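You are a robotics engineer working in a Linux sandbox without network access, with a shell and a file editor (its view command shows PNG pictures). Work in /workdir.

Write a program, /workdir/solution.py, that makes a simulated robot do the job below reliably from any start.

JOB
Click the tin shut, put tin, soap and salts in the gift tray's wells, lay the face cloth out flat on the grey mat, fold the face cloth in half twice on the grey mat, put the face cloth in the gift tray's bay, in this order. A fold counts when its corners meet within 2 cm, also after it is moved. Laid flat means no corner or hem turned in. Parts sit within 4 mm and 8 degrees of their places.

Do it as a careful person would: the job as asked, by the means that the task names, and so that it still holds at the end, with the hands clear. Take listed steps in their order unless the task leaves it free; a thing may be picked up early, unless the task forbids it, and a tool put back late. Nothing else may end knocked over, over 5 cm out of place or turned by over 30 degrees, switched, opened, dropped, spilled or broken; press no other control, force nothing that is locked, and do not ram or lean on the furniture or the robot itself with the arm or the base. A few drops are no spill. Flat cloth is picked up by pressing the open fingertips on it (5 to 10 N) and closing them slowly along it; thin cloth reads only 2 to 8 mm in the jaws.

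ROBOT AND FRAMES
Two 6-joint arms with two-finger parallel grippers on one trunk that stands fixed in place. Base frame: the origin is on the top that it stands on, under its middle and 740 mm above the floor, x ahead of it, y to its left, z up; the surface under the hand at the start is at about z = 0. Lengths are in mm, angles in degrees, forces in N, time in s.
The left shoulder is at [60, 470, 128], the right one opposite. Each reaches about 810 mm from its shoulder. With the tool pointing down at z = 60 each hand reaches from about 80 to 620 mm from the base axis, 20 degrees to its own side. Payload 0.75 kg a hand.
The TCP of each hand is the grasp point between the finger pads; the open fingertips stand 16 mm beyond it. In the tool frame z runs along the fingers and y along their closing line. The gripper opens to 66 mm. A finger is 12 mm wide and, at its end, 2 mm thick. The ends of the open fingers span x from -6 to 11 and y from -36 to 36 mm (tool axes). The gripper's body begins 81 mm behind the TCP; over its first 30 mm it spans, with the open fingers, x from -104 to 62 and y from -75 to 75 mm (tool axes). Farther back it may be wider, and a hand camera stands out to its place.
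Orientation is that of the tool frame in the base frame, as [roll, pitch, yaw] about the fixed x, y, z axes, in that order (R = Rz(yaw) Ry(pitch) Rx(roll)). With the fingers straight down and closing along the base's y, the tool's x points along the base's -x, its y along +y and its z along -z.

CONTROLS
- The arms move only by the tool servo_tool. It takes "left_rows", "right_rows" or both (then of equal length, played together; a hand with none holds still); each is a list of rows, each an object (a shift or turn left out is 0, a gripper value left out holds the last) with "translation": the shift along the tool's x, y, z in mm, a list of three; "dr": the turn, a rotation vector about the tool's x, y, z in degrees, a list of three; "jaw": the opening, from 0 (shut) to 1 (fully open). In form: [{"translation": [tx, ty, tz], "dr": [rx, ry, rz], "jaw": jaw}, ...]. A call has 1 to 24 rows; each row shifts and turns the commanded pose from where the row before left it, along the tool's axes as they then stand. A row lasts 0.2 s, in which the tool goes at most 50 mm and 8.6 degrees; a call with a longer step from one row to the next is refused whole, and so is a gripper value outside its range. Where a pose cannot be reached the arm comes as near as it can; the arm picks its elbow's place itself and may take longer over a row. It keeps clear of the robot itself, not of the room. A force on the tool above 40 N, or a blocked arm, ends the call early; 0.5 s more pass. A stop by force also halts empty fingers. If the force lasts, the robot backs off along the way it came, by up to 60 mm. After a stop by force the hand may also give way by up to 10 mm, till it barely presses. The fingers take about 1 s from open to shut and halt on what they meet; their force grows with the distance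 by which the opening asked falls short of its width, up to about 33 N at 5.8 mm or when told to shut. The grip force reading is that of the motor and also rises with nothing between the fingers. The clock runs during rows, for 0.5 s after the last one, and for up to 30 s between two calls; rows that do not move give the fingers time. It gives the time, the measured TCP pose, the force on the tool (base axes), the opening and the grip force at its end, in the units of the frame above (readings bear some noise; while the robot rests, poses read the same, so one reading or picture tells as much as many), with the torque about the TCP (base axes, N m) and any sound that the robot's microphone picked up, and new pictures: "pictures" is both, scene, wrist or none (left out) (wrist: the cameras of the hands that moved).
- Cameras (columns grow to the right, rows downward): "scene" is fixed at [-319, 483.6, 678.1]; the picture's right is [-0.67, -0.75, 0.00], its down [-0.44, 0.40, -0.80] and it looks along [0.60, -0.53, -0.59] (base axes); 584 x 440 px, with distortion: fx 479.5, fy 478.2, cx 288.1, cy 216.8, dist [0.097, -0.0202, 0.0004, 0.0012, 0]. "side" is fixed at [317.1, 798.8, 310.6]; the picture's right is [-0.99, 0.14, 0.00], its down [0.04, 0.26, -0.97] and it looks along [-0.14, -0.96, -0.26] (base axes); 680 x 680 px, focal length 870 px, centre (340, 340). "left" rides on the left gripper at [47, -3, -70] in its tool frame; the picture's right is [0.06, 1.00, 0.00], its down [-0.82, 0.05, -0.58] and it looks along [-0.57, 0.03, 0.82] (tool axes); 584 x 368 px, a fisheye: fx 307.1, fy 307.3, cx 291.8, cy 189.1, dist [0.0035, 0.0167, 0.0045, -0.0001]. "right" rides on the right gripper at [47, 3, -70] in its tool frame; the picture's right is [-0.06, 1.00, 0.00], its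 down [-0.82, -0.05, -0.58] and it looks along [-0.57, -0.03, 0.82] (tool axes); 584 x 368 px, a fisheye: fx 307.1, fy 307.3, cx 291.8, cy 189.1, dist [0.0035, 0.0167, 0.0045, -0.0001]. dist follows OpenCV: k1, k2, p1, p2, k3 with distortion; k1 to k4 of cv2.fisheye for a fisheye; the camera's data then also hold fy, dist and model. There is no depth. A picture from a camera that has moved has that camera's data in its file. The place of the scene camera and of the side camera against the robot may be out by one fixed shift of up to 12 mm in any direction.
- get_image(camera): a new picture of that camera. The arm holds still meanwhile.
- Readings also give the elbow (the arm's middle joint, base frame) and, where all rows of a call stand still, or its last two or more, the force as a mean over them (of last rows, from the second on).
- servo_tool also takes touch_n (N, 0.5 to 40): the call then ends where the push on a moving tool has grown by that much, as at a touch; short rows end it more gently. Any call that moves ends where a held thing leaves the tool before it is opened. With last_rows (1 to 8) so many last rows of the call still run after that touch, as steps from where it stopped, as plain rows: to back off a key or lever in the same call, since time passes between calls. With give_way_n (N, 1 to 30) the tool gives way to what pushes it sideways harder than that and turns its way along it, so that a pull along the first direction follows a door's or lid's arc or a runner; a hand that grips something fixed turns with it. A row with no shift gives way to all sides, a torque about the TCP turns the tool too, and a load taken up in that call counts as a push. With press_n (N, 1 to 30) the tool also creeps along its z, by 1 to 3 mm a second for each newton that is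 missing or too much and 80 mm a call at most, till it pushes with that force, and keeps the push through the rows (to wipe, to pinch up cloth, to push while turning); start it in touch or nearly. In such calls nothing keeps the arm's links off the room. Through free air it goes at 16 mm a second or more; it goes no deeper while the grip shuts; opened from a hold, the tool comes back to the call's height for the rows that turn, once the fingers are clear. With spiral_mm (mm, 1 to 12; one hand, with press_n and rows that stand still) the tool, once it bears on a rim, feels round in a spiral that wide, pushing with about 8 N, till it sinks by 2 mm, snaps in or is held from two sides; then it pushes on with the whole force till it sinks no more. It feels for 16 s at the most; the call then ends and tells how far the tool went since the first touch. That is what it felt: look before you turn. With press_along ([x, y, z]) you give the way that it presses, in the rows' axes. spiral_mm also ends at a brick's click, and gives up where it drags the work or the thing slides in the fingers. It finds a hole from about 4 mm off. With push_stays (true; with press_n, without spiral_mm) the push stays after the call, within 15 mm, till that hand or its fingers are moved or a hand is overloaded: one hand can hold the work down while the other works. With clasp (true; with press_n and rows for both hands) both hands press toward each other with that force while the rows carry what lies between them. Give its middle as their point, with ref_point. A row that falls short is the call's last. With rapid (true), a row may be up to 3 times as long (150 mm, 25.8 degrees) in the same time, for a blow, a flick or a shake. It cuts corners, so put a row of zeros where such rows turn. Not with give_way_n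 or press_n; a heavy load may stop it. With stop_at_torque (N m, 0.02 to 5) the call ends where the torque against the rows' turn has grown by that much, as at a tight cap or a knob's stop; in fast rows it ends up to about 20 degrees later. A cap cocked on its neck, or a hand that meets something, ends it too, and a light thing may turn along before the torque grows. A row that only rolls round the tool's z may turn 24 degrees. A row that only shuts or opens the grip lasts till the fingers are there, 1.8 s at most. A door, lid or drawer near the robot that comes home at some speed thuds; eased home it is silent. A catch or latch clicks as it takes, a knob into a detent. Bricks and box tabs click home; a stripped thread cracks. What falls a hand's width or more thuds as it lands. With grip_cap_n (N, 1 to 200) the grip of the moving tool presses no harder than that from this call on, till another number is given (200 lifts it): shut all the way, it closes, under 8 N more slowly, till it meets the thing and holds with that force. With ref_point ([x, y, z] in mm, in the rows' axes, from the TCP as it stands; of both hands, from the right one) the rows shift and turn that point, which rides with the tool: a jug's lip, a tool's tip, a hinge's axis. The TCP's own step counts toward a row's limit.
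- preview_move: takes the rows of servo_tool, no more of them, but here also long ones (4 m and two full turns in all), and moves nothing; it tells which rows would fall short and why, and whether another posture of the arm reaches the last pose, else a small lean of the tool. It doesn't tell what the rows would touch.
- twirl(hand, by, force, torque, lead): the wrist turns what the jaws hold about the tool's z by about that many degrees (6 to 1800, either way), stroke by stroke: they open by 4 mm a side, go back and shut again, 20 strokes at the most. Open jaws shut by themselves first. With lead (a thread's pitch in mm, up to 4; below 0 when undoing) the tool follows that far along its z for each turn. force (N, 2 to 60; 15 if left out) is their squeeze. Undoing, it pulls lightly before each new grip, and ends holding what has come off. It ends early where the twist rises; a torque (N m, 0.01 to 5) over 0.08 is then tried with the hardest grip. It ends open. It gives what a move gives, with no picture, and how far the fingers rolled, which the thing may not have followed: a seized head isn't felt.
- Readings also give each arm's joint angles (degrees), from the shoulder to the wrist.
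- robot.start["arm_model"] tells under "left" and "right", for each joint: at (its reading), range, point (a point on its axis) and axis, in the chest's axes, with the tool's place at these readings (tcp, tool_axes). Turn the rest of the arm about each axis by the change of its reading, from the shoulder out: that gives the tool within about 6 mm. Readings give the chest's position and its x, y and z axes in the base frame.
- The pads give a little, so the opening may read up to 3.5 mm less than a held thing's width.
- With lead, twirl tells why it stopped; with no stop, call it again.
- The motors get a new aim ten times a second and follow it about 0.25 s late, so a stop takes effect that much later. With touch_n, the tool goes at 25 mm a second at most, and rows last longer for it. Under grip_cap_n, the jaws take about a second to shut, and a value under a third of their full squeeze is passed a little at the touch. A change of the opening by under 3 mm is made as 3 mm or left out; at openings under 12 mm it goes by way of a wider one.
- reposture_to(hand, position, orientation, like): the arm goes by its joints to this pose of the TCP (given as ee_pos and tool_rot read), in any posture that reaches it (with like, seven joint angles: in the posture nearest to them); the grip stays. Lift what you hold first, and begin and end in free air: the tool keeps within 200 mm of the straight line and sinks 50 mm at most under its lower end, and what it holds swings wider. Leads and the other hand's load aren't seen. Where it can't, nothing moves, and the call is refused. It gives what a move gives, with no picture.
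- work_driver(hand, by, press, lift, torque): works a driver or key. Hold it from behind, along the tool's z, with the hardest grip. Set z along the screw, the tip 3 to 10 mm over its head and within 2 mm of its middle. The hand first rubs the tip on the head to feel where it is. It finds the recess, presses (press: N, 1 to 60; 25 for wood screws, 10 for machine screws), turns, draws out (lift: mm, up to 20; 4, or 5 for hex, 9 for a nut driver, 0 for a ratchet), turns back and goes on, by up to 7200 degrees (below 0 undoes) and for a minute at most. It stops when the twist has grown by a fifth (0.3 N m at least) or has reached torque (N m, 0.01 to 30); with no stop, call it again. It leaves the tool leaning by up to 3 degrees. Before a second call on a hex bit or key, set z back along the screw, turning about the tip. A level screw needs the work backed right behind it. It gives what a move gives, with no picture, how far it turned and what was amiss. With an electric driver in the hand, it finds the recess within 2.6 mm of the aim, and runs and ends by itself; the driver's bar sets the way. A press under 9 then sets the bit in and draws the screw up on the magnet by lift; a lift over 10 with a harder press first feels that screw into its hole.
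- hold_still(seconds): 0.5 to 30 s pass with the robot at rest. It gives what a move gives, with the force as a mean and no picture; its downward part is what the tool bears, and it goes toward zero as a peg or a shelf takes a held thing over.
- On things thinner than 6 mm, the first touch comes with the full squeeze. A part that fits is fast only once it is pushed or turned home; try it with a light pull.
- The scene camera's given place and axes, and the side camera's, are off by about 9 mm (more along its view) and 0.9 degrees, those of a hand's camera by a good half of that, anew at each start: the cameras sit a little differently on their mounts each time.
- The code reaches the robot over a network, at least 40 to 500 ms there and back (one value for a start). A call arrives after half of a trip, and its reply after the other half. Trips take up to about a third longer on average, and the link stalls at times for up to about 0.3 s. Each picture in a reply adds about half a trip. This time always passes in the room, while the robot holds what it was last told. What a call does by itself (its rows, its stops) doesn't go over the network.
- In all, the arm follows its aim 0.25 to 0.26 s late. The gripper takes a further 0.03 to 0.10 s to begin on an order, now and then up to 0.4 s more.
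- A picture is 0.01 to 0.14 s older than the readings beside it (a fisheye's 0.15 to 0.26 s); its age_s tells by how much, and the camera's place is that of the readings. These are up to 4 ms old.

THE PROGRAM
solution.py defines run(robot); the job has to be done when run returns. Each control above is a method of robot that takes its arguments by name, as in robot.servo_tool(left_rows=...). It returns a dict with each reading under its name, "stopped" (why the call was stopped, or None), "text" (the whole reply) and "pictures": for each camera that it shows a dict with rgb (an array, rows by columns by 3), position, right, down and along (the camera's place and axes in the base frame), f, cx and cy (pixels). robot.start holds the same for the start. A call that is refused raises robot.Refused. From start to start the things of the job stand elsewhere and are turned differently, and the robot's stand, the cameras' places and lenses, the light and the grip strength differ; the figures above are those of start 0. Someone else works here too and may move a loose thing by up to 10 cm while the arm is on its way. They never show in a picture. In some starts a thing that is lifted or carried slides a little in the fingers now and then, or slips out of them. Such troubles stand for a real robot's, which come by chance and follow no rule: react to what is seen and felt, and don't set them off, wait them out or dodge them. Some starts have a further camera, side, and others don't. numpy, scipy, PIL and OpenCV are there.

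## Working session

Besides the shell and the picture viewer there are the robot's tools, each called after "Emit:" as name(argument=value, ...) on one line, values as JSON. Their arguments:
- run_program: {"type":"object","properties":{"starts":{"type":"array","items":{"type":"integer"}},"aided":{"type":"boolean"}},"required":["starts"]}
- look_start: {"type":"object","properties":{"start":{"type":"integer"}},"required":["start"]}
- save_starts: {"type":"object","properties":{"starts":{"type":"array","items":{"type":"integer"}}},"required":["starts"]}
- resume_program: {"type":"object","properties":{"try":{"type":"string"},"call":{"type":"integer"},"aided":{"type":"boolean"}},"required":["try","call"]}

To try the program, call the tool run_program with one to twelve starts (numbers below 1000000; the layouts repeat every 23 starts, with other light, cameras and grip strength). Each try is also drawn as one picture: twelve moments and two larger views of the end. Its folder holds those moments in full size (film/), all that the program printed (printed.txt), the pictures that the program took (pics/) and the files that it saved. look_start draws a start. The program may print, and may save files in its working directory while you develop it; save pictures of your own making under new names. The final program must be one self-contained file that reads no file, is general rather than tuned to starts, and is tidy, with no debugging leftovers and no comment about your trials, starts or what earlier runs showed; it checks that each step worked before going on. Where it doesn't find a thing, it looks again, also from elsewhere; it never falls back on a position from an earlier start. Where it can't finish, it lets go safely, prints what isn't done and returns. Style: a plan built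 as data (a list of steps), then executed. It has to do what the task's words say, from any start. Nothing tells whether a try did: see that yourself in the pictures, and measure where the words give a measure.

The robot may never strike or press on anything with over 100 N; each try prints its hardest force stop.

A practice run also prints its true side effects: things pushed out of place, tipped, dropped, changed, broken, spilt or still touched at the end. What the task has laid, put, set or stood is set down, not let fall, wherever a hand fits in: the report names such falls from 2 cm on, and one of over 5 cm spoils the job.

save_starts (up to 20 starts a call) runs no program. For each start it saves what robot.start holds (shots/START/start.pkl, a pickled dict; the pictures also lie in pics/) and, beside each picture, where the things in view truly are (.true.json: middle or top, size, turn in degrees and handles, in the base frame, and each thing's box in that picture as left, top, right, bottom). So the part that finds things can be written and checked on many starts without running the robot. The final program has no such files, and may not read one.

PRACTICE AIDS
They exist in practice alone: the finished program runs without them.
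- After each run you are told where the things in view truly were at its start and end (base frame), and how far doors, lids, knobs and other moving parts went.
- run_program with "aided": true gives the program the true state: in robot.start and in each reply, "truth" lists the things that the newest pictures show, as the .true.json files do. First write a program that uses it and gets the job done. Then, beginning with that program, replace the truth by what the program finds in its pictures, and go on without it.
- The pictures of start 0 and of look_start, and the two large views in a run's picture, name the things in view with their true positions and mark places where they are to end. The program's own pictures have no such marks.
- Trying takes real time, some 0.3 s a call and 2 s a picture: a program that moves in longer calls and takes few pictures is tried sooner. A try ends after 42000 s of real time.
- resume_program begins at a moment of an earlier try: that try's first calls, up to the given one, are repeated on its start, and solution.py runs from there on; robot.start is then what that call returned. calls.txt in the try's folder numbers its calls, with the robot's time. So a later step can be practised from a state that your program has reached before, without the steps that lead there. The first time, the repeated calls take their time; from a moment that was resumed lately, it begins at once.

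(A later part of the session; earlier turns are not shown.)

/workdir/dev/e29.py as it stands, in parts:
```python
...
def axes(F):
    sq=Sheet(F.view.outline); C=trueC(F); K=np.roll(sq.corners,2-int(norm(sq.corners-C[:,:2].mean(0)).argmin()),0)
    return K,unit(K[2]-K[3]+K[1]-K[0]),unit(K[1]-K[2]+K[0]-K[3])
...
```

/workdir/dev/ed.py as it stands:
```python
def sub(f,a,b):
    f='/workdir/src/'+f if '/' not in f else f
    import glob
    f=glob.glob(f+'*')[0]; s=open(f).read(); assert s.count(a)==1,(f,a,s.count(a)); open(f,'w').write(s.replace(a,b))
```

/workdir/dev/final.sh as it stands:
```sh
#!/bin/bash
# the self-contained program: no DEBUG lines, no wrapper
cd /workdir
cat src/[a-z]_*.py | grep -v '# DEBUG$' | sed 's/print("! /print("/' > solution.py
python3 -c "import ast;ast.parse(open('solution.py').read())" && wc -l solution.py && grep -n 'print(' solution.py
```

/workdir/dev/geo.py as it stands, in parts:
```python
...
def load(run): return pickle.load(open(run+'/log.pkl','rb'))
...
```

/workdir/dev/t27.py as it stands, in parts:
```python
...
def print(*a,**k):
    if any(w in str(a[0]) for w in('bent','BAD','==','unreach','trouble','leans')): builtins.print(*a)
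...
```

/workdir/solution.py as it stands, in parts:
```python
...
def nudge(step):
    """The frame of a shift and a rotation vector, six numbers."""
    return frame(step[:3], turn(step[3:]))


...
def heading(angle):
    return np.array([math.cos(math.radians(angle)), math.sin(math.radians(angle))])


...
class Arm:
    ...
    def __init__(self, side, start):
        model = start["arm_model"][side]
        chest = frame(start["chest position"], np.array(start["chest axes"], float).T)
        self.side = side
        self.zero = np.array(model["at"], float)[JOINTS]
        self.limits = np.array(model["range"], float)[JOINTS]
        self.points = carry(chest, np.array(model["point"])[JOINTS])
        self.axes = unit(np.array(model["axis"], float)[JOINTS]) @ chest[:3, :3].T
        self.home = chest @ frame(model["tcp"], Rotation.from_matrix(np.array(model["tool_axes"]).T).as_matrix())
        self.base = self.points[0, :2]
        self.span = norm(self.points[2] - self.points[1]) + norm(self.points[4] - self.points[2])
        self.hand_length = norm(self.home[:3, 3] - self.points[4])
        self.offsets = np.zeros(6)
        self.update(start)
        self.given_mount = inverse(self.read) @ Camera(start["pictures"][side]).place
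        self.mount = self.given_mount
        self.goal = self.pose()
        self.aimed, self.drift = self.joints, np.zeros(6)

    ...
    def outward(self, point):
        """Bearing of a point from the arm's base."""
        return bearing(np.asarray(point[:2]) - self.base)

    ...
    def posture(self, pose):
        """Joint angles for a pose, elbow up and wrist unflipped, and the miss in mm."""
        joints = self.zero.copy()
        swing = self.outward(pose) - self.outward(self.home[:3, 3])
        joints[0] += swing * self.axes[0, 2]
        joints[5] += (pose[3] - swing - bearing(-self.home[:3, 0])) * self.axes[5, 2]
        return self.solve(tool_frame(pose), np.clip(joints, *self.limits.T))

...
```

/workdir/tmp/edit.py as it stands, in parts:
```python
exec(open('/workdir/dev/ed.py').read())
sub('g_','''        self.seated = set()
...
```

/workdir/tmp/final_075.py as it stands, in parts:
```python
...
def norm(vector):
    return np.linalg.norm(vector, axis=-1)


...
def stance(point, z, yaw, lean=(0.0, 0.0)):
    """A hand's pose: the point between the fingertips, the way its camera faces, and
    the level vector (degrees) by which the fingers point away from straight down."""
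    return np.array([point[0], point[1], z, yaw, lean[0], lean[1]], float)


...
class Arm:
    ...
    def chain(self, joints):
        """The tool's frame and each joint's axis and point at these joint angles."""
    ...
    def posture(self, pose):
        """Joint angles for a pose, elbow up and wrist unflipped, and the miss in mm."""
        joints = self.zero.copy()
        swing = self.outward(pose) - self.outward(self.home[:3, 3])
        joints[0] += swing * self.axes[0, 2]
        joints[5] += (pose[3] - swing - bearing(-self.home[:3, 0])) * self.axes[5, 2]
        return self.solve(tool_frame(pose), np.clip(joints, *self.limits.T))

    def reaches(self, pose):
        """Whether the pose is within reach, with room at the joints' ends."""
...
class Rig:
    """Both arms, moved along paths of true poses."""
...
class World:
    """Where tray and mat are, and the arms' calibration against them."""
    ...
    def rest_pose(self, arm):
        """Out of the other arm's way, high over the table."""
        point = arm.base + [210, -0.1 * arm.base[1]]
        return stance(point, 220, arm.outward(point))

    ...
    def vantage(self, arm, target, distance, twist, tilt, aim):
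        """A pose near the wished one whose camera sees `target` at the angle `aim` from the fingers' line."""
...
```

```bash
cd /workdir; python3 - <<'E'
import pickle, numpy as np
np.set_printoptions(precision=2, suppress=True)
import importlib.util
spec=importlib.util.spec_from_file_location('s','tmp/final_075.py'); S=importlib.util.module_from_spec(spec); spec.loader.exec_module(S)
for n in (429,0,1,15):
    st=pickle.load(open(f'shots/{n}/start.pkl','rb'))
    print(n, st['left_ee_pos'], st['left_joint angles'], st['right_joint angles'], st['arm_model']['left']['at'])
    class R: start=st
    rig=S.Rig(R); W=S.World(rig)
    a=rig.left
    print(' limits',a.limits.tolist(), a.span)
    for p in (W.rest_pose(a), S.stance((260,170),200,0), S.stance((260,170),200,90)):
        print('  ',p, a.posture(p), a.reaches(p))
    print(W.vantage(a,(260,170),430,90,-28,30))
E
```

```text
429 [288.2, -11.6, 206.1] [64.6, 51.6, 0.0, 11.0, 0.1, 119.0, 64.3] [23.0, 0.2, 0.0, 92.2, -0.1, 88.4, 22.7] [64.64, 51.6, 0.0, 10.98, 0.06, 119.02, 64.31]
 limits [[-175.0, 175.0], [-104.0, 70.0], [2.0, 178.0], [-175.0, 175.0], [-105.0, 126.0], [-175.0, 175.0]] 605.8786313651528
   [269.9  423.   220.   -12.62   0.     0.  ] (array([ 12.67,  70.  ,   2.  ,   2.35, 126.  ,   4.13]), np.float64(351.39938517540145)) False
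   [260. 170. 200.   0.   0.   0.] (array([ 55.97,  70.  ,   2.  ,   0.8 , 126.  ,  57.36]), np.float64(222.95355929280691)) False
   [260. 170. 200.  90.   0.   0.] (array([ 56.09,  70.  ,   2.  ,   0.86, 126.  , 147.59]), np.float64(226.47291539480628)) False
None
0 [338.8, 97.9, 214.0] [53.2, 22.6, 0.0, 61.4, 0.1, 97.0, 52.9] [49.3, 1.4, 0.0, 71.6, 0.0, 107.8, 49.0] [53.17, 22.58, 0.0, 61.4, 0.06, 97.0, 52.87]
 limits [[-175.0, 175.0], [-104.0, 70.0], [2.0, 178.0], [-175.0, 175.0], [-105.0, 126.0], [-175.0, 175.0]] 605.923251092752
   [269.81 423.02 220.   -12.62   0.     0.  ] (array([ 12.63, -26.56, 114.21,   0.  ,  92.39,  -0.05]), np.float64(0.0006296058114587625)) True
   [260. 170. 200.   0.   0.   0.] (array([55.84,  0.65, 91.65,  0.04, 87.72, 55.76]), np.float64(4.359158658807364e-05)) True
   [260. 170. 200.  90.   0.   0.] (array([ 56.  ,  -0.3 ,  92.79,   0.03,  87.46, 145.93]), np.float64(6.006810799248594e-05)) True
[244.06 162.37 334.05  33.71 -23.29 -15.54]
1 [341.3, 86.9, 213.5] [53.7, 25.1, 0.0, 57.4, 0.0, 98.4, 53.3] [40.6, 6.7, 0.0, 84.1, 0.0, 90.1, 40.3] [53.69, 25.13, 0.0, 57.43, 0.05, 98.44, 53.34]
 limits [[-175.0, 175.0], [-104.0, 70.0], [2.0, 178.0], [-175.0, 175.0], [-105.0, 126.0], [-175.0, 175.0]] 605.8842115071402
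   [269.71 423.02 220.   -12.62   0.     0.  ] (array([ 12.63, -26.57, 114.19,   0.  ,  92.42,  -0.06]), np.float64(0.0022893078445393503)) True
   [260. 170. 200.   0.   0.   0.] (array([55.83,  0.66, 91.61,  0.04, 87.75, 55.76]), np.float64(0.00013229620795971714)) True
   [260. 170. 200.  90.   0.   0.] (array([ 55.97,  -0.26,  92.72,   0.03,  87.5 , 145.9 ]), np.float64(0.0001717071323887632)) True
[243.68 163.39 334.35  33.73 -23.29 -15.55]
15 [349.4, 45.6, 213.2] [55.7, 37.1, 0.0, 37.2, 0.0, 106.7, 55.4] [20.2, -2.5, 0.0, 88.9, -0.1, 94.4, 20.0] [55.71, 37.06, 0.0, 37.23, 0.04, 106.67, 55.38]
 limits [[-175.0, 175.0], [-104.0, 70.0], [2.0, 178.0], [-175.0, 175.0], [-105.0, 126.0], [-175.0, 175.0]] 605.9226627131995
   [269.71 422.93 220.   -12.61   0.     0.  ] (array([ 12.65, -26.56, 114.23,   0.  ,  92.39,  -0.03]), np.float64(0.0026457218174156896)) True
   [260. 170. 200.   0.   0.   0.] (array([55.82,  0.67, 91.66,  0.04, 87.71, 55.75]), np.float64(0.00015588019092487116)) True
   [260. 170. 200.  90.   0.   0.] (array([ 55.97,  -0.29,  92.8 ,   0.02,  87.46, 145.9 ]), np.float64(0.00020340833949429157)) True
[244.51 164.43 333.37  33.73 -23.29 -15.55]
```

```bash
cd /workdir; python3 - <<'E'
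import pickle, numpy as np
np.set_printoptions(precision=2, suppress=True)
import importlib.util
spec=importlib.util.spec_from_file_location('s','tmp/final_075.py'); S=importlib.util.module_from_spec(spec); spec.loader.exec_module(S)
st=pickle.load(open(f'shots/429/start.pkl','rb'))
class R: start=st
rig=S.Rig(R); a=rig.left
print(a.points, a.axes)
for e in (2,5,8,11,13,15,18,21,25,30):
    j=a.zero.copy(); j[2]=e
    _,ax,p=a.chain(j); print(e, S.norm(p[4]-p[1]))
L=pickle.load(open('runs/078_start429/log.pkl','rb'))
for k,v in L.items(): print(k, type(v), len(v) if hasattr(v,'__len__') else v)
for k,v in L.items():
    if isinstance(v,list):
        for x in v[:4]: print(k, str(x)[:1200])
import glob,re
# start elbow angles in all runs
E
grep -h "^#1 " runs/07[2-8]_*/trace.txt 2>/dev/null | grep -c "out of reach"
```

```text
[[ 59.9 470.   80. ]
 [ 59.9 470.  128. ]
 [176.5 224.1 267.7]
 [252.5  63.7 359.8]
 [290.5 -16.5 405.9]
 [289.2 -13.9 301.2]] [[ 0.    0.   -1.  ]
 [ 0.9   0.43  0.  ]
 [ 0.9   0.43  0.  ]
 [-0.38  0.8  -0.46]
 [ 0.9   0.43 -0.  ]
 [ 0.01 -0.02  1.  ]]
2 603.9102067946741
5 604.9806370422025
8 605.636483789292
11 605.8772974214468
13 605.8071726510486
15 605.5525308550928
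18 604.8247838312653
21 603.6825601519556
25 601.5162480655473
30 597.7782770123196
name <class 'str'> 5
kw <class 'dict'> 0
out <class 'dict'> 24
1
```

```bash
cd /workdir; cat dev/ed.py; python3 - <<'E'
exec(open('/workdir/dev/ed.py').read())
sub('a_', '''        self.span = norm(self.points[2] - self.points[1]) + norm(self.points[4] - self.points[2])
''', '''        upper, fore = self.points[2] - self.points[1], self.points[4] - self.points[2]
        self.span = norm(upper) + norm(fore)
        straight = self.zero[2] - math.degrees(math.atan2(np.cross(upper, fore) @ self.axes[2], upper @ fore))
        self.limits[2, 0] = max(self.limits[2, 0], straight + 6)  # the elbow keeps to one side of straight
''')
sub('a_', '''        joints = self.zero.copy()
        swing =''', '''        joints = np.array([self.zero[0], 0.0, 90.0, 0.0, 90.0, self.zero[5]])
        swing =''')
E
dev/final.sh; python3 - <<'E'
import pickle, numpy as np
np.set_printoptions(precision=2, suppress=True)
import importlib.util
def load(p):
    spec=importlib.util.spec_from_file_location('s',p); S=importlib.util.module_from_spec(spec); spec.loader.exec_module(S); return S
A=load('/workdir/tmp/final_075.py'); B=load('/workdir/solution.py')
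rng=np.random.default_rng(0)
for n in (429,0,1,15,7):
    st=pickle.load(open(f'/workdir/shots/{n}/start.pkl','rb'))
    class R: start=st
    ra,rb=A.Rig(R),B.Rig(R); W=B.World(rb)
    print(n, rb.left.limits[2], rb.right.limits[2], W.vantage(rb.left,(260,170),430,90,-28,30))
    d=0;tot=0;both=0
    for k in range(300):
        side=('left','right')[k%2]; a,b=getattr(ra,side),getattr(rb,side)
        p=b.base+B.heading(rng.uniform(-110,110))*rng.uniform(150,700)
        pose=B.stance(p,rng.uniform(0,300),b.outward(p)+rng.uniform(-170,170),rng.uniform(-35,35,2))
        x,y=a.reaches(pose),b.reaches(pose); d+=x!=y; both+=y
    print('  differ',d,'reach',both)
    # first move
    a=rb.left; goal=W.rest_pose(a); tr=[a.goal+(goal-a.goal)*(k+1)/11 for k in range(11)]
    rows=rb.rows(a,tr,[None]*11); T=a.read.copy()
    for r in rows[:11]:
        T=T@B.nudge(np.r_[r['translation'],r['dr']])
        if n==429: print('   ',T[:3,3])
E
```

```text
def sub(f,a,b):
    f='/workdir/src/'+f if '/' not in f else f
    import glob
    f=glob.glob(f+'*')[0]; s=open(f).read(); assert s.count(a)==1,(f,a,s.count(a)); open(f,'w').write(s.replace(a,b))
2216 solution.py
2210:            print("could not " + steps[index].name + ":", trouble)
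2214:                print("not done:", "; ".join(step.name for step in steps[index:]))
429 [ 17.24 178.  ] [ 17.24 178.  ] [243.49 163.71 333.91  33.7  -23.29 -15.54]
  differ 88 reach 191
    [288.37  26.7  221.85]
    [286.87  66.39 222.54]
    [285.32 105.99 223.25]
    [283.75 145.53 223.97]
    [282.17 185.05 224.71]
    [280.59 224.51 225.47]
    [278.92 264.02 226.24]
    [276.86 303.73 227.01]
    [275.2  342.93 227.85]
    [273.53 382.01 228.73]
    [271.91 420.96 229.67]
0 [ 17.21 178.  ] [ 17.23 178.  ] [244.06 162.37 334.05  33.71 -23.29 -15.54]
  differ 0 reach 199
1 [ 17.21 178.  ] [ 17.23 178.  ] [243.68 163.39 334.35  33.73 -23.29 -15.55]
  differ 0 reach 193
15 [ 17.2 178. ] [ 17.23 178.  ] [244.51 164.43 333.37  33.73 -23.29 -15.55]
  differ 0 reach 195
7 [ 17.23 178.  ] [ 17.23 178.  ] [243.92 164.29 333.75  33.69 -23.3  -15.53]
  differ 0 reach 203
```

```bash
cd /workdir; cat dev/t104.py; cat dev/t48.py; cat dev/passive.py; cat dev/tell.py; cat dev/t94.py
```

```text
import sys,re,glob,numpy as np,itertools
exec(open('/workdir/dev/t48.py').read().split('import os')[0]); exec(open('/workdir/dev/ends.py').read())
vec=lambda Q:np.r_[(Q[:2].mean(0)-Q[2:].mean(0)),(Q[0]-Q[1]),(Q[2]-Q[3])]
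def cor(v): m,A,B=v[...,:2],v[...,2:4],v[...,4:]; return np.stack([m+A/2,m-A/2,B/2,-B/2],-2)
def mx(v): Q=cor(v); return np.linalg.norm(Q[...,:,None,:]-Q[...,None,:,:],axis=-1).max((-1,-2))
def data(runs):
    M,B=[],[]
    for r in runs:
        if r in ENDS:
            for s,(m,C) in ENDS[r].items():
                C=np.array(C,float); o=C[:,:2].mean(0)-m; a=np.arctan2(o[1],o[0])-np.pi/4
                al=np.array([np.cos(a),np.sin(a)]); ac=np.array([al[1],-al[0]]); B.append(vec((C[:,:2]-C[:,:2].mean(0))@np.array([al,ac]).T))
            continue
        for d in sorted(glob.glob('/workdir/runs/%03d_*'%r)):
            T=[l[1:].strip() for l in open(d+'/trace.txt') if l.startswith('!')]
            for tag,X in(('wiped',M),('bay',B)):
                l=[four(l) for l in T if l.startswith(tag)]
                if l and l[-1]: X.append(vec(l[-1][1][:,:2]))
    return np.array(M),np.array(B)
if __name__=='__main__':
    M,B=data(list(map(int,sys.argv[1:]))); print('p t A B'); print('mat',len(M),M.mean(0),M.std(0),(mx(M)<=20).mean()); print('bay',len(B),B.mean(0),B.std(0),(mx(B)<=20).mean())
    rng=np.random.default_rng(0); J=lambda X:(X[None]+rng.normal(0,1.3,(150,)+X.shape)).reshape(-1,6); m,b=J(M),J(B)
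    def ev(p,t,s,u):
        d=np.r_[p,t,s,s+u,s,s-u]; return (mx(m+d)<=20).mean(),(mx(b+d)<=20).mean()
    print('now',np.round(np.array(ev(0,0,0,0))*100))
    res=sorted(((np.prod(ev(*k)),k) for k in itertools.product((-3,-1.5,0,1.5),(-1.5,0,1.5,3),(-2,-1,0,1),(-6,-4,-2,0))),reverse=True)
    for r,k in res[:10]: print('p t skew over',k,'%.3f'%r,np.round(np.array(ev(*k))*100))
    for k in [(0,0,0,-2),(0,0,0,-4),(0,1.5,0,0),(0,1.5,0,-2)]: print(k,np.round(np.array(ev(*k))*100))
import sys,re,glob,numpy as np
np.set_printoptions(suppress=True,linewidth=200,precision=1)
def q(l): return np.array([[int(x) for x in m] for m in re.findall(r'(-?\d+),(-?\d+),(-?\d+)',l)[:4]],float)
def four(l):
    m=re.search(r'<4:(\d+) al\[(.*?)\] ac\[(.*?)\] z\[(.*?)\]',l)
    return None if not m else (int(m[1]),np.array([m[k].split() for k in(2,3,4)],float).T)
f=lambda v:' '.join('%3.0f'%x for x in np.ravel(v))
def desc(Q): return '%s |%s |%s'%(f((Q[0]-Q[1])[:2]),f((Q[2]-Q[3])[:2]),f((Q[:2].mean(0)-Q[2:].mean(0))[:2]))
import os; TAGS=os.environ.get('T','bay').split(',')
print('start variant         | fold1 R(s,x) L(s,x) | max c0-c1 | c2-c3 | mov-lie  z0 || bay max ...'); R=[]
for run in sys.argv[1:]:
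  for d in sorted(glob.glob('/workdir/runs/%03d_*'%int(run)),key=lambda d:int(d.split('start')[1])):
    T=[l[1:].strip() for l in open(d+'/trace.txt') if l.startswith('!')]; g=lambda t:[l for l in T if l.startswith(t)]
    row='%3s %-16s'%(d.split('start')[1],' '.join(g('V')[0].split()[2:]) if g('V') else '')
    D=[l for l in g('done') if not four(l)]
    if D: Q=q(D[-1]); a,b=Q[1]-Q[0],Q[2]-Q[3]; row+='|'+f([a[1],a[0],b[1],b[0]])
    else: row+='|'+' '*15
    for tag in (g('wiped') or g('done'),*(g(t) for t in TAGS)):
        if tag and four(tag[-1]): m,Q=four(tag[-1]); row+=' ||%3d: %s z%2d'%(m,desc(Q),Q[0,2])
    print(row,*g('trouble'),*g('could'))

def corners_now(rig,cam=None):
    return getattr(rig.robot,'_cloth',None)

def corners_now(rig,cam='side'):
    r=rig.robot
    o=r.get_image(camera=cam if cam in r.start['pictures'] else 'scene'); t=truth(o,'face cloth')
    if t is None: t=truth(r.get_image(camera='scene'),'face cloth')
    return t
def tell(F,way=None):
    t=corners_now(F.world.rig)
    if t is None: return 'unseen'
    C=np.array(t['own_corners']); print('   cloth',C.astype(int).tolist(),t['lies_open'],t['top_z'])
    D=norm(C[:,None,:2]-C[None,:,:2]); o=t['lies_open']
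    if D.max()<120:
        a=np.array([0,1.]) if way is None else way; Q=(C[:,:2]-C[:,:2].mean(0))@np.array([a,-across(a)]).T
        return '<4:%.0f al%s ac%s z%s top%.0f>'%(D.max(),Q[:,0].round().astype(int),Q[:,1].round().astype(int),C[:,2].astype(int),t['top_z'])
    if max(D[1,2],D[0,3])<60: return '<2: %s %s>'%((C[2]-C[1]).astype(int),(C[3]-C[0]).astype(int))
    return '<%.2f %s>'%(o,norm(C-np.roll(C,-1,0)).round().astype(int))
import numpy as np,sys
# start: tray x y yaw | tin x y | soap x y yaw | salts x y | corners
def judge(rows):
    for s,tray,tin,soap,salts,C in rows:
        a=np.radians(tray[2]); R=np.array([[np.cos(a),-np.sin(a)],[np.sin(a),np.cos(a)]])
        loc=lambda p:(np.array(p,float)[...,:2]-tray[:2])@R
        offs=[np.linalg.norm(loc(p)-w) for p,w in ((tin,(-67,106)),(soap,(7,106)),(salts,(76,106)))]
        C=np.array(C,float); D=np.linalg.norm(C[:,None,:2]-C[None,:,:2],axis=-1); D3=np.linalg.norm(C[:,None]-C[None],axis=-1)
        out=(np.abs(loc(C)-[0,-41])-[104,103]).max()
        print(s,'wells',np.round(offs,1),'soap turn',(soap[2]-tray[2]+90)%180-90,'| corners planar %.1f'%D.max(),'3d %.1f'%D3.max(),'to mean %.1f'%np.linalg.norm(C[:,:2]-C[:,:2].mean(0),axis=1).max(),'outside bay %.0f'%out)
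if __name__=='__main__': judge([
(20,(245,132,90),(138,65),(138,141,90),(140,209),[[236,190,40],[228,202,32],[234,202,24],[228,192,9]]),
(21,(227,211,-171),(309,117),(237,106,-171),(167,95),[[150,296,33],[146,304,18],[157,311,14],[156,300,10]]),
(22,(257,166,-144),(374,120),(312,76,-144),(257,35),[[161,218,30],[146,217,20],[149,215,14],[156,207,9]]),
(322,(278,174,147),(277,49),(215,90,147),(157,126),[[285,288,35],[288,297,19],[294,295,12],[288,288,9]]),
(326,(196,212,-86),(296,288),(302,214,-86),(307,145),[[97,262,42],[91,270,28],[101,273,20],[97,257,19]]),
(306,(253,185,-175),(328,85),(255,79,-175),(186,73),[[197,281,30],[184,288,16],[194,291,12],[197,280,9]]),
(308,(255,218,-136),(378,189),(324,138,-136),(275,90),[[237,330,28],[245,338,20],[244,330,14],[236,328,10]]),
(311,(223,211,-75),(309,303),(326,232,-75),(344,165),[[117,246,30],[103,254,19],[113,256,15],[119,252,9]]),
(312,(241,203,40),(122,243),(180,289,40),(232,333),[[187,184,31],[175,178,19],[182,189,17],[190,184,9]]),
(316,(289,83,137),(267,-40),(212,12,137),(161,58),[[322,184,30],[329,195,21],[331,190,15],[322,187,9]]),
(317,(310,191,91),(206,122),(203,194,91),(202,264),[[296,254,32],[284,260,19],[296,264,17],[281,249,15]]),
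(327,(287,223,105),(202,132),(181,204,105),(166,270),[[258,274,32],[245,279,21],[254,283,16],[250,265,13]]),
])
```

```bash
cd /workdir; python3 dev/t48.py 70 71 74 76; python3 dev/t104.py 71 76 72 73 75
```

```text
start variant         | fold1 R(s,x) L(s,x) | max c0-c1 | c2-c3 | mov-lie  z0 || bay max ...
261                 |  8  10   4  -9 || 15: -13   5 |  4   8 | -0   8 z23 || 16: -12  10 |  8   0 |  4   4 z29
266                 | 11  11   4  -8 || 19: -19   4 |  6   7 | -4   6 z22 || 21: -17   0 | 13 -10 |  3  -6 z41
267                 | 10   7   6 -10 || 25: -16  16 |  8   8 | -6  10 z30 || 17: -12  12 |  2  -7 | -2  -2 z34
268                 | 13  10  10 -14 || 17: -14   6 | 11  12 |  0   4 z26 || 21: -10   2 | 14  14 |  6   2 z30
269                 |  6   6   2 -11 || 16: -16   4 |  4  10 | -4   6 z25 || 16: -12   9 | 10  -7 |  4   3 z42
270                 | 15   9   8 -17 || 17:  -9   5 |  9  13 | -1   1 z22 || 22:  -8   1 | 16  16 |  4  -4 z30
271                 | 10   8   5 -12 || 13:  -8   7 |  6  10 | -6   2 z24 || 16:  -7  11 | 10  11 |  0   3 z32
272                 | 11   7   7 -12 || 14: -12   4 |  6  10 | -4   0 z24 || 19:  -5   9 | 16  10 |  4  -0 z30
277                 |  8   7   4  -6 || 16: -15   2 |  5   5 |  5   6 z23 || 18: -14   1 |  8   1 |  6   3 z26
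280                 |  9   7   5 -14 || 14: -14  -1 |  5  12 | -2   4 z23 || 21: -12  -2 | 15  12 |  6   2 z33
281                 |  9   8   7 -13 || 29: -23  13 |  7  11 | -7  13 z31 || 22: -15  12 | 11   6 | -3  12 z35
282                 | 15  12   7 -13 || 17: -12   6 |  9  12 |  2   8 z23 || 17:  -4   5 | 12   3 |  8   5 z30
278                 |  5   6   3  -5 || 16: -16   4 |  3   4 |  2   2 z23 || 17: -11   6 |  5  -1 |  9   4 z30
279                 | 10   9   6 -11 || 13: -13   2 |  6   7 | -4   2 z21 || 16: -10   4 | 13  -3 |  4  -4 z30
284                 |  9   8   4 -11 || 14: -11   6 |  7  10 | -5   2 z22 || 14: -13   0 |  8   5 | -2  -4 z29
286                 | 13  10   7 -13 || 15: -12   2 | 10  12 | -2  -2 z25 || 18:  -8   2 | 16  -1 |  4  -8 z33
287                 | 14  10   6 -16 || 17: -10   5 |  8  15 |  0   5 z22 || 12: -10   0 | 10   5 |  2  -6 z29
290                 |  9   7   6  -8 || 14: -11   8 |  7   6 | -5  -2 z23 || 17: -11   1 |  9   5 | -3  -9 z31
291                 | 10   7   5 -12 || 14: -13   6 |  7  10 | -3  -2 z24 || 15:  -8   5 | 10  -4 |  0  -8 z32
292                 |  5   4   3  -6 || 13: -13   0 |  3   5 |  1   4 z21 || 17: -14   2 |  8   4 |  6   0 z31
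295                 | 11  11   7  -8 || 17: -14   6 |  6   6 |  0  10 z25 || 15: -14   6 | 11  -3 |  2   2 z33
300                 | 13  11   9 -14 || 17:  -7   7 | 11  14 | -1  -0 z24 || 19:  -4   7 | 18   5 |  4  -7 z28
304                 | 10   6   8 -10 || 14: -13   4 |  6   8 | -4   2 z23 || 18:  -8   5 |  8 -11 |  2  -7 z30
305                 |  9   4   9 -10 || 13: -11  -1 |  9   9 | -1  -1 z23 || 19:  -9  -3 | 13  -1 |  7  -9 z35
368                 |  9   5   3 -13 || 25: -22   7 |  5  12 | -8   8 z31 || 22: -15   4 | 17   8 |  5   6 z38
371                 | 13  11   8 -13 || 15: -13   2 |  0   9 | -4   6 z27 || 14:  -8   6 |  8   0 |  6   4 z34
372                 |  9   7   7 -12 || 18: -14   3 |  5   9 | -8   3 z24 || 19: -12  -3 |  8  -1 | -4 -11 z30
375                 |  9   6   6 -11 || 14: -13   4 |  6   9 | -2   6 z23 || 19: -10   4 | 12   3 |  8  -2 z30
377                 |  9   6   3 -10 || 14: -13   5 |  4   7 | -2   3 z24 || 17: -10   5 | 10  -5 |  6  -1 z30
379                 |  9   7   3 -10 || 16: -14   3 |  5   8 | -4   6 z24 || 15: -12   8 |  8   1 | -2   4 z34
380                 | 12  22   8   1 || 23:  -3  24 |  8  -2 |-12  -4 z25 || 28:  -5  28 | 11   3 | -5  -4 z30
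382                 | 10   9   4 -11 || 21: -18   3 |  4  10 | -8   8 z23 || 19: -12   3 | 15   5 |  0  11 z31
385                 | 12  10   8 -11 || 15: -11   5 |  8   9 | -6  -1 z23 || 13:  -7   3 |  8   2 | -2  -8 z36
386                 |  9   8   3 -11 || 20: -20   1 |  5  10 | -6   2 z22 || 16: -14   0 | 11  12 | -0  -2 z31
389                 | 12  11   6  -9 || 13: -12   6 |  6   7 | -2   6 z23 || 13:  -9   9 | 12   2 |  2   4 z34
390                 |  9  10   6  -6 || 15: -12   9 |  7   4 | -2   4 z23 || 15:  -8  10 | 13   1 |  4   2 z33
403                 | 12  13   9 -10 || 13: -11   1 |  5  12 | -3   4 z21 || 19:  -5   4 | 19   4 |  7  -4 z26
404                 | 10  12   6 -11 || 13: -11   7 |  6   9 | -2   1 z24 || 17:  -7  11 | 15   7 |  5  -1 z28
405                 | 10   8  10 -11 || 13:  -6   5 | 10   8 | -4   0 z24 ||  9:  -6   6 |  6   3 |  0   2 z34
406                 | 11  10   7 -11 || 19:  -8   7 |  8   9 |-10  -3 z28 || 18:  -6   7 | 10   7 | -6  -9 z31
407                 |  4   5   3  -5 || 21: -21   5 |  2   3 | -4   3 z22 || 17: -17   0 |  1  -9 | -1  -8 z31
408                 | 15  11   7 -15 || 18: -10   6 | 10  15 |  0   2 z23 || 17:  -8   1 | 12   1 |  4  -9 z28
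409                 |  9   8   6 -12 || 16:  -9   5 |  7   9 | -7  -1 z24 || 17:  -6   6 |  5  -5 | -2 -12 z30
410                 | 12  13   9  -9 || 15: -11  10 |  9   6 | -5   0 z24 || 16:  -8   5 | 12  -4 |  0  -8 z29
411                 |  9   9   6 -11 || 12:  -8   6 |  6   8 | -4   4 z25 || 16:  -7   6 |  9 -12 |  3  -4 z39
412                 | 13  13   7  -9 || 16:  -5  15 |  7   7 | -5   3 z27 || 17:  -2  17 |  6   1 | -2  -3 z29
413                 | 11  11   6  -8 || 21: -19   7 |  7   7 | -5   9 z24 || 16: -14   7 | 11   5 | -0   7 z30
414                 | 12  11   6 -11 || 14: -11   8 |  6  10 | -2   2 z24 || 17:  -8   8 | 12  -4 |  2  -6 z30
p t A B
mat 24 [ -3.1   1.8 -11.4   5.5   6.9   8.7] [2.6 3.2 3.6 3.3 2.2 3.1] 0.9166666666666666
bay 60 [ 1.3 -4.2 -8.3  6.  10.2 -0.3] [4.2 4.7 3.7 4.7 3.7 5.7] 0.9166666666666666
now [92. 86.]
p t skew over (0, 3, -2, 0) 0.855 [91. 94.]
p t skew over (0, 1.5, -2, -2) 0.850 [91. 94.]
p t skew over (0, 3, -2, -2) 0.849 [90. 95.]
p t skew over (-1.5, 3, -2, 0) 0.847 [89. 96.]
p t skew over (0, 1.5, -2, 0) 0.842 [91. 93.]
p t skew over (0, 3, -1, 0) 0.842 [90. 93.]
p t skew over (-1.5, 3, -2, -2) 0.841 [88. 95.]
p t skew over (0, 1.5, -1, -2) 0.839 [91. 92.]
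p t skew over (-1.5, 1.5, -2, 0) 0.839 [89. 94.]
p t skew over (0, 1.5, -1, 0) 0.838 [92. 91.]
(0, 0, 0, -2) [89. 88.]
(0, 0, 0, -4) [81. 85.]
(0, 1.5, 0, 0) [91. 89.]
(0, 1.5, 0, -2) [88. 90.]
```

```bash
cd /workdir; d=$(ls -d runs/076_* | head -1); grep '^!' $d/trace.txt | cut -c1-260; cat dev/w.py | head -60; cat dev/e28.py
```

```text
! V 8
!  sits the tin 0.97 [-2.1  0.2 -0.1] 0.0
!  sits the soap 0.97 [ 0.2 -1.   0.8] -0.0
!  sits the salts 0.94 [-1.5 -1.3  2.8] 0.0
! step lay 189
!  sheet 0.77 [259. 289. 282. 211.] 35.4 True <0.78 [150 269 273 276]>
!  sheet 1.00 [276. 282. 280. 281.] 3.6 True <1.00 [273 275 276 277]>
!  place [-16.  -7.] 2 -4
!  plan 35 [(20, 45, 4), (0, 45, 8)] -3,-276,3 -276,-263,4 -271,12,3 4,1,5
!  corner [-2.8  2.4]
!  corner [-4.9  2.1]
!  took [4.3, 8.6] [array([ -3., -12.,   3.]), array([-4.,  0.,  2.])] -25,-275,3 -267,-258,6 -261,1,9 -18,3,5
!  taut [array([386.1, -63.6,   3.7]), array([ 388.9, -282.3,   11.9])] -5,-274,3 -249,-254,16 -236,9,11 6,5,5
!  corner [-4.   4.7]
!  corner [2.1 4. ]
!  apex ['41.1', '43.5'] -10,-277,3 -161,-262,108 -156,3,97 2,1,5
!  down [array([ 2., -1.,  2.]), array([ 0., -0.,  0.])] -10,-277,3 -63,-265,34 -52,1,43 2,1,5
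!  open -10,-277,3 -12,-252,52 -19,0,45 2,1,5
!  done -10,-277,3 3,-265,13 -8,9,14 2,0,6 <0.51 [ 20 274  16 277]>
!  strip [285. 141. 285. 140.] 5.9
!  plan 10 [(0, 45, 8)] -285,8,3 -273,-5,13 1,4,14 -8,-6,6
!  corner [-6.4 -1.6]
!  took [6.2] [array([1., 2., 4.])] -274,13,26 -252,13,44 -22,-1,14 -31,-11,6
!  taut [array([ 191.4, -314.1,   17.5])] -247,10,37 -221,5,47 5,0,14 -4,-11,6
!  corner [-5.2 -0.5]
!  apex ['38.9'] -144,16,128 -121,9,135 2,5,14 -6,-5,6
!  down [array([0., 0., 1.])] -41,8,40 -12,11,24 2,4,12 -6,-5,6
!  open -19,6,29 -3,3,29 2,4,13 -6,-5,6
!  done -13,5,22 1,2,16 2,4,10 -6,-5,5 <4:15 al[-9  5  6 -2] ac[ 3  1  3 -7] z[22 16 10  5] top42>
!  wiped 33,21,21 44,20,16 44,22,10 39,10,5 <4:13 al[-7  4  4 -1] ac[ 3  2  4 -8] z[21 16 10  5] top41>
!  square [141. 139. 146. 137.] 4.2
!  stack [ 176.  -59.    0. -107.   12.   -4.] [-3.8  0.1] -10,8,21 0,3,16 1,5,10 -8,-5,5
!  took 9.8 [ 5. -5.  8.] <4:13 al[-4  6  4 -6] ac[ 6  0 -6  0] z[45 44 31 14] top45>
!  hang 9.0 <4:13 al[-4  5  4 -4] ac[ 5  0 -5  0] z[230 230 218 199] top230> [258. 160. 223. -74.  13.   3.] [144. 229.  19. -74.  13.   3.]
!  laid 8.6 <4:14 al[ 0  4  1 -6] ac[ 5 -3 -7  5] z[59 57 44 28] top60>
!  free <4:19 al[  1   6   6 -13] ac[ 0 -4  4  0] z[26 18 10  9] top42>
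!  bay <4:19 al[  1   6   6 -13] ac[ 0 -4  4  0] z[26 18 10  9] top42> [ 12. -10.]
!  square [145. 132. 139. 138.] 4.7

def trueC(F):
    t=corners_now(F.world.rig); return np.array(t['own_corners'],float) if t else np.zeros((4,3))
def uv(F,way,o=None):
    C=trueC(F); Q=(C[:,:2]-(C[:,:2].mean(0) if o is None else o))@np.array([way,-across(way)]).T
    print('   true',C.astype(int).tolist(),'way',np.round(way,4).tolist(),'o',None if o is None else np.round(o,1).tolist())
    return ' '.join('%d,%d,%d'%(round(a),round(b),round(z)) for (a,b),z in zip(Q,C[:,2]))
def variant():
    import fcntl
    with open('/workdir/tmp/count.txt','a+') as f:
        fcntl.flock(f,fcntl.LOCK_EX); f.seek(0); n=len(f.read()); f.write('x')
    return n

_plan=plan
def plan(W):
    steps=_plan(W); F=steps[6].action.__self__; n=variant(); print('! V',n,*VARY(n)); out=[]
    for k,name in ((6,'lay_flat'),(7,'fold_once'),(8,'fold_twice'),(9,'pack')):
        def wrapped(k=k,f=getattr(F,name)):
            snap(F,str(k)); print('! step',f.__name__[:3],'%.0f'%W.rig.reply['time_s']) if k==6 else 0; f()
        setattr(F,name,wrapped); steps[k]=steps[k]._replace(action=wrapped)
    return steps
VARY=lambda n:()
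ECHO=0
```

```bash
cd /workdir; cat dev/t100.py; python3 dev/t100.py 70 71 74 76
```

```text
import sys,re,glob,numpy as np
exec(open('/workdir/dev/t48.py').read().split('import os')[0])
print('start|plan c0-c1|tilt lean et|sight|gap|took c0 c1 (rel plan c0)|apexlen| apex c0-c1 | done A split p t| wiped A split p t z0 top')
rows=[]
for run in sys.argv[1:]:
  for d in sorted(glob.glob('/workdir/runs/%03d_*'%int(run)),key=lambda d:int(d.split('start')[1])):
    S=open(d+'/trace.txt').read()
    if 'snap 8' not in S or 'snap 9' not in S: continue
    T=[l[1:].strip() for l in S.split('snap 8')[-1].split('snap 9')[0].split('\n') if l.startswith('!')]; g=lambda t:[l for l in T if l.startswith(t)][-1]
    tail=lambda l:q(l.split(']')[-1] if '<' not in l else l.split('<')[0])
    P,K,A,D,W=(tail(g(t)) for t in('plan','took','apex','done','wiped'))
    pl=re.findall(r'-?\d+',g('plan').split(']')[0]); gap=float(re.findall(r'[\d.]+',g('took'))[0])
    s=lambda Q:'%s %3.0f %s'%(f((Q[0]-Q[1])[:2]),(Q[2]-Q[3]-Q[0]+Q[1])[0],f((Q[:2].mean(0)-Q[2:].mean(0))[:2]))
    sp=(W[2]-W[3]-W[0]+W[1])[0]
    rows.append((sp,'%s|%s|%s|%4.1f|%s %s|%s|%s|%s|%s %2.0f %s'%(d.split('start')[1],f((P[0]-P[1])[:2]),f(list(map(int,pl))),gap,f(K[0]-P[0]),f(K[1]-P[0]),g('apex').split("'")[1],f(A[0]-A[1]),s(D),s(W),W[0,2],g('wiped').split('top')[1][:-1])))
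for r in sorted(rows): print(r[1])
start|plan c0-c1|tilt lean et|sight|gap|took c0 c1 (rel plan c0)|apexlen| apex c0-c1 | done A split p t| wiped A split p t z0 top
380|-11  23| 10   0  45   8| 7.8|  2   9   5  -5 -16  25|40.2|-23  28 -21| -2  25  10 -11  -4| -3  23  11 -10  -4 25 43
411| -9  10| 10   0  45  12| 8.1|-10  14   4   7  -6  32|51.1|-24  18 -30| -6   7  12  -5   4| -7   6  13  -4   4 25 40
412|-12  13| 10   0  45   4| 8.5|  1  19  12   0  -4  26|45.7|-16  26 -18| -6  15  14  -6   4| -5  15  13  -6   4 27 41
371|-14  10| 10   0  45   4| 6.6| 19  11  -1   5  -1  22|50.7|-14  20 -23|-21   7  24  -7   6|-13   1  14  -4   5 27 40
271| -9   8| 10   0  40  12| 9.9|-10  13   8  16  -4  34|49.3|-30  14 -27| -9   7  15  -6   2| -9   7  15  -6   2 24 41
292| -6   3| 10   0  45   4| 7.6| -6  18   0   2   4  11|52.3| -9  13 -18|-13   0  16   1   4|-13   0  16   1   4 21 40
403|-12  13| 10   0  45   8| 6.2| 11   5  23  33   5  41|38.9|-23   7  -7|-14   3  22  -4   4|-11   1  16  -3   4 21 41
405|-10   8| 10   0  45  12|10.0| -4  11   6  16  -2  33|46.8|-27  12 -25| -6   5  16  -4   0| -6   5  16  -4   0 24 41
406|-11  11| 10   0  45   8| 7.1|  4   9  11   3  -7  23|47.1|-20  24 -11| -8   8  16 -10  -3| -8   8  16 -10  -3 28 38
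409|-10   6| 10   0  45   4| 9.3| -8  14   6  15  -2  34|53.4|-24  13 -29|-10   6  16  -7  -1|-10   6  16  -7  -1 24 39
377| -9   6| 26   0  45   0| 8.4| -8  16   3  14  -1  33|47.7|-27  15 -32|-13   4  17  -2   3|-13   4  17  -2   3 24 40
404|-10  12| 20   0  45   4| 7.9| -6  10   5  11  -6  33|48.8|-24  13 -28|-11   7  17  -2   1|-11   7  17  -2   1 24 41
414|-12  11| 14   0  45   4| 8.2| -7  14   4  15  -7  33|50.5|-32  17 -26|-10   8  17  -2   2|-10   8  17  -2   2 24 43
261| -8  10| 43   0  45  12| 8.3| -8  12   4  10  -5  33|50.3|-27  15 -31|-13   5  18   0   8|-13   5  18   0   8 23 42
270|-15   9| 24   0  45   4| 7.7| -2  14   9  15  -3  36|47.5|-28  10 -28| -8   4  18  -1   1| -8   4  18  -1   1 22 37
284| -8   8| 10   0  45   8| 9.4| -8  14   5  16  -4  35|52.0|-32  16 -29|-11   6  18  -5   2|-11   6  18  -5   2 22 41
287|-13  11| 18   0  45   4|10.4| -7  14   6  16  -5  34|48.9|-30  11 -28|-10   5  18   0   5|-10   5  18   0   5 22 43
290| -9   7| 10   0  45   4| 9.5| -5  11   8  10  -2  32|49.2|-23  11 -26|-11   7  18  -5  -2|-11   7  18  -5  -2 23 38
300|-14  11| 17   0  45   4| 7.8| -6  14   2  14  -4  33|46.8|-23  17 -28| -7   8  18  -2  -0| -7   8  18  -2  -0 24 41
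372|-10   6| 10   0  45   4| 8.3| -5  11   5   9   0  33|52.2|-27   7 -30|-14   2  18  -9   2|-14   2  18  -9   2 24 40
379| -9   8| 25   0  45   0| 9.3| -6  12   0  17  -4  35|50.3|-31  11 -33|-14   4  18  -5   7|-14   4  18  -5   7 24 41
389|-12  12| 10   0  45   4| 8.7| -2  12   3  12  -5  32|51.7|-26  10 -30|-12   7  18  -2   6|-12   6  18  -2   6 23 41
272|-10   8| 10   0  40  12| 8.6|-10  14   4  14  -6  33|44.5|-33  19 -27|-12   4  19  -4   0|-12   4  19  -4   0 24 41
278| -4   5| 10   0  45   8| 8.7|  3  16   0  -7   7  15|50.7|  0  17 -24|-16   4  19   2   1|-16   4  19   2   1 23 43
279|-10   8| 10   0  45   8| 9.6| -2   9  14  16  -2  35|47.5|-27   7 -22|-14   2  20  -4   2|-13   2  19  -4   2 21 42
280| -9   8| 10   0  45  12|10.1| -2   9   8  18  -4  33|48.0|-29   9 -24|-14  -1  19  -2   4|-14  -1  19  -2   4 23 42
291|-11   7| 10   0  45   8| 8.0| -4  14   6  14  -2  34|48.8|-25  13 -30|-13   5  19  -4  -2|-13   5  19  -4  -2 24 40
304|-10   6| 10   0  45   8| 8.4| -7  15   7  13   1  34|49.1|-24  11 -29|-13   3  19  -4   2|-13   3  19  -4   2 23 40
375| -9   5| 10   0  45   4| 7.4|  1  13   4   1   7  20|50.9| -1   5 -17|-13   4  19  -2   6|-13   4  19  -2   6 23 42
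385|-13  10| 14   0  45   4| 7.7| -1  10   6   8  -4  33|51.1|-28   6 -29|-10   6  19  -6  -0|-10   6  19  -6  -0 23 37
269| -5   6| 10   0  35   8|10.8| -4   5   7  -2   1  22|51.6| -1   5 -17|-16   3  20  -4   6|-16   3  20  -4   6 25 40
277| -8   8| 50   0  45  16| 7.6|  5   9   8   0   1  17|52.0|  5   7 -10|-15   2  20   4   6|-15   2  20   4   6 23 41
295|-10  12| 10   0  45   8| 8.2| 15   8   3  -4   4  16|48.5|  4  10 -14|-17   7  23  -2  10|-14   6  20   0  10 25 43
305| -9   4| 15   0  45  12| 8.4| -9  16   5  13   1  34|48.3|-31  12 -30|-11  -1  21  -0  -1|-11  -1  20  -1  -1 23 40
390| -8  10| 15   0  45   0| 8.2| -6  12   4   8  -3  33|50.2|-26  10 -32|-13   9  20  -2   4|-13   9  20  -2   4 23 40
408|-15  12| 21   0  45   4| 7.5| -6  12   2  15  -8  32|45.9|-30  19 -26|-10   6  21   0   2|-10   6  21   0   2 23 41
410|-11  13| 10   0  45   8| 9.0| -1  11   6  11  -8  33|48.4|-28  16 -27|-12   9  21  -4   0|-12   9  21  -4   0 24 41
282|-13  12| 50   0  45  16| 8.0|  3  13  10   5  -7  30|46.0|-27  15 -24|-18   8  28   0   8|-12   6  22   3   8 23 44
382|-10   9| 10   0  45   8|10.1| 20  10   9   7  -1  19|37.7|  2  12 -18|-25  10  30 -10  12|-18   3  22  -8   8 23 40
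286|-12   9| 10   0  45   8| 6.8| 15   7   4   5  -5  23|46.0|-20  14 -30|-13   3  23  -4  -2|-13   3  23  -2  -2 25 41
407| -3   5| 10   0  45   4| 7.5| -5  27   6  -6  10  24|49.1|  2  16 -13|-21   5  23  -4   3|-21   5  23  -4   3 22 45
267|-10   8| 45   0  40   8| 9.1| -1  18   9   0  -3  25|46.4|-20  25 -21|-14  17  22  -5  10|-16  17  24  -6  10 30 49
266| -9  11| 28   0  45   4| 6.9| 19   7  20  27  -6  29|37.4|-23   9  -9|-20   3  26  -5   5|-19   3  25  -4   5 22 43
268|-12  10| 42   0  40   4| 7.2| 15   7   0   2  -6  19|43.5|-24  11 -31|-13   5  25   0   4|-13   5  25   0   4 26 44
386| -9   9| 10   0  45   4|10.8| -3   8  11   0   2  25|46.7| -5   5 -16|-16   4  21  -4   2|-20   2  25  -6   2 22 42
413|-11  12| 13   0  45   4|10.6| 20   9   4   6  -5   8|37.6|  3  17 -11|-23  15  28  -8  13|-19   8  25  -6   9 24 40
368| -8   6| 15   0  45   4|10.9| 11  11  10   0   7  26|45.1|  1   8 -16|-18   7  22  -7   8|-22   7  26  -9   8 31 45
281| -9   8| 50   0  35  16|10.2| 18  12   1   1   6  23|42.2| -4  11 -23|-21  13  29  -6  13|-23  13  31  -8  13 31 53
```

```bash
cd /workdir; grep -il "slipped" runs/0[67]*/printed.txt runs/0[67]*/trace.txt | head -20; echo; grep -E '^!|stop|heard' runs/078_start434/trace.txt | sed -n '/snap 8/,$p;/could/,$p' | cut -c1-200 | uniq | head -90
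```

```text
runs/069_start258/trace.txt
runs/078_start430/trace.txt
runs/078_start434/trace.txt
runs/078_start435/trace.txt
runs/078_start436/trace.txt
runs/078_start438/trace.txt

! could not fold the face cloth in half again: the face cloth slipped from the fingers
!  square [186. 137. 236. 180.] 28.1
!  strip [186. 137. 236. 180.] 28.1
! step lay 576
!  sheet 0.36 [250. 132. 223. 172.] 82.3 True <0.38 [200  20  13 199]>
!  swing [ 247. -117.] [190.  24.]
!  sheet 0.37 [137. 206. 194. 274.] 106.2 True <0.38 [196  20  13 192]>
!  draw [280.  23.] [-52.  39.]
!  draw [331. -12.] [ 196. -147.]
!  sheet 0.36 [132. 211. 190. 275.] 107.7 True <0.37 [196  20   9 192]>
!  draw [432. -75.] [-125.  137.]
!  draw [392. -23.] [ 138. -152.]
!  sheet 0.36 [130. 213. 187. 265.] 100.0 True <0.37 [198  19   9 194]>
!  draw [449. -87.] [-125.  149.]
!  draw [407. -25.] [ 122. -146.]
!  sheet 0.37 [132. 212. 194. 282.] 114.3 True <0.37 [196  19   9 193]>
!  draw [454. -81.] [-100.  144.]
!  draw [428. -26.] [ 100. -144.]
!  sheet 0.36 [132. 210. 189. 267.] 103.4 True <0.38 [196  20   9 192]>
!  draw [459. -75.] [-99. 138.]
!  draw [432. -31.] [  96. -134.]
!  sheet 0.37 [132. 212. 192. 272.] 104.7 True <0.37 [195  19   9 192]>
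!  draw [459. -70.] [-79. 134.]
!  draw [445. -32.] [  84. -142.]
!  sheet 0.36 [133. 210. 191. 267.] 102.0 True <0.37 [192  20   8 189]>
!  draw [468. -76.] [-88. 140.]
!  draw [455. -30.] [  75. -118.]
! could not lay the face cloth out flat: the face cloth would not lie flat
! step lay 1283
!  sheet 0.37 [138. 207. 182. 259.] 85.7 True <0.37 [186  20   9 181]>
!  swing [423.  29.] [190.  24.]
!  sheet 0.37 [133. 259. 182. 182.] 26.4 True <0.38 [216  24   9 229]>
!  draw [347. -86.] [ 107. -352.]
!  sheet 0.37 [130. 257. 186. 185.] 29.9 True <0.38 [212  23   9 225]>
!  draw [ 421. -323.] [-55. 209.]
!  draw [ 398. -226.] [  93. -353.]
!  sheet 0.36 [132. 257. 177. 176.] 17.7 True <0.38 [208  23   9 221]>
!  draw [ 464. -465.] [-60. 352.]
!  draw [ 429. -220.] [  62. -360.]
!  sheet 0.36 [130. 252. 171. 191.] 28.9 True <0.37 [203  24   9 217]>
!  draw [ 472. -463.] [-51. 351.]
!  draw [ 442. -226.] [  51. -351.]
!  sheet 0.35 [132. 249. 165. 190.] 25.1 True <0.37 [200  25   9 215]>
!  draw [ 477. -470.] [-72. 357.]
!  draw [ 428. -220.] [  72. -358.]
!  sheet 0.36 [131. 245. 164. 193.] 28.3 True <0.37 [199  25   9 215]>
!  draw [ 480. -464.] [-72. 349.]
!  draw [ 431. -223.] [  72. -353.]
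!  sheet 0.35 [130. 245. 162. 199.] 32.9 True <0.37 [199  25   9 214]>
!  draw [ 482. -466.] [-71. 350.]
!  draw [ 440. -222.] [  73. -358.]
! could not lay the face cloth out flat: the face cloth would not lie flat
! step lay 1752
!  sheet 0.37 [263. 176. 178. 136.] 23.2 True <0.39 [230  24   9 246]>
!  swing [432.  20.] [190.  24.]
!  sheet 0.38 [136. 268. 199. 153.] 15.1 True <0.38 [223  25  10 238]>
!  draw [ 315. -119.] [   4. -366.]
!  sheet 0.37 [130. 270. 208. 149.] 19.7 True <0.39 [219  24  10 234]>
!  draw [ 325. -374.] [ 10. 269.]
!  draw [ 334. -223.] [ -13. -355.]
!  sheet 0.35 [116. 263. 191. 167.] 16.4 True <0.37 [215  24  10 230]>
!  draw [ 331. -462.] [ 62. 382.]
!  draw [ 378. -194.] [ -62. -385.]
!  sheet 0.34 [112. 258. 185. 172.] 19.2 True <0.36 [211  25  10 227]>
!  draw [ 349. -469.] [180. 264.]
!  draw [ 472. -308.] [-183. -269.]
!  sheet 0.33 [117. 250. 172. 180.] 22.4 True <0.35 [205  26  12 220]>
!  draw [ 352. -476.] [176. 255.]
!  draw [ 475. -323.] [-176. -255.]
!  sheet 0.33 [118. 253. 176. 176.] 21.7 True <0.35 [201  26  12 218]>
!  draw [ 365. -474.] [163. 216.]
!  draw [ 471. -359.] [-166. -220.]
!  sheet 0.33 [120. 253. 170. 192.] 34.9 True <0.34 [202  27  13 218]>
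!  draw [ 374. -476.] [154. 190.]
!  draw [ 468. -383.] [-157. -194.]
! could not lay the face cloth out flat: the face cloth would not lie flat
! step lay 2218
!  sheet 0.38 [271. 194. 166. 136.] 15.4 True <0.39 [226  28  15 244]>
!  swing [433.  20.] [190.  24.]
!  sheet 0.39 [139. 271. 192. 169.] 16.1 True <0.39 [220  28  15 238]>
!  draw [ 292. -129.] [ -51. -362.]
!  sheet 0.38 [134. 270. 205. 142.] 17.5 False <0.39 [219  27  15 237]>
!  draw [ 259. -386.] [ 46. 273.]
!  draw [ 291. -222.] [ -60. -355.]
!  sheet 0.34 [119. 258. 175. 204.] 50.7 False <0.35 [212  28  16 228]>
!  draw [ 272. -473.] [257. 287.]
!  draw [ 469. -276.] [-270. -301.]
!  sheet 0.30 [129. 264. 179. 148.] 39.7 True <0.31 [210  30  21 224]>
!  draw [ 267. -490.] [260. 249.]
!  draw [ 467. -332.] [-256. -246.]
```

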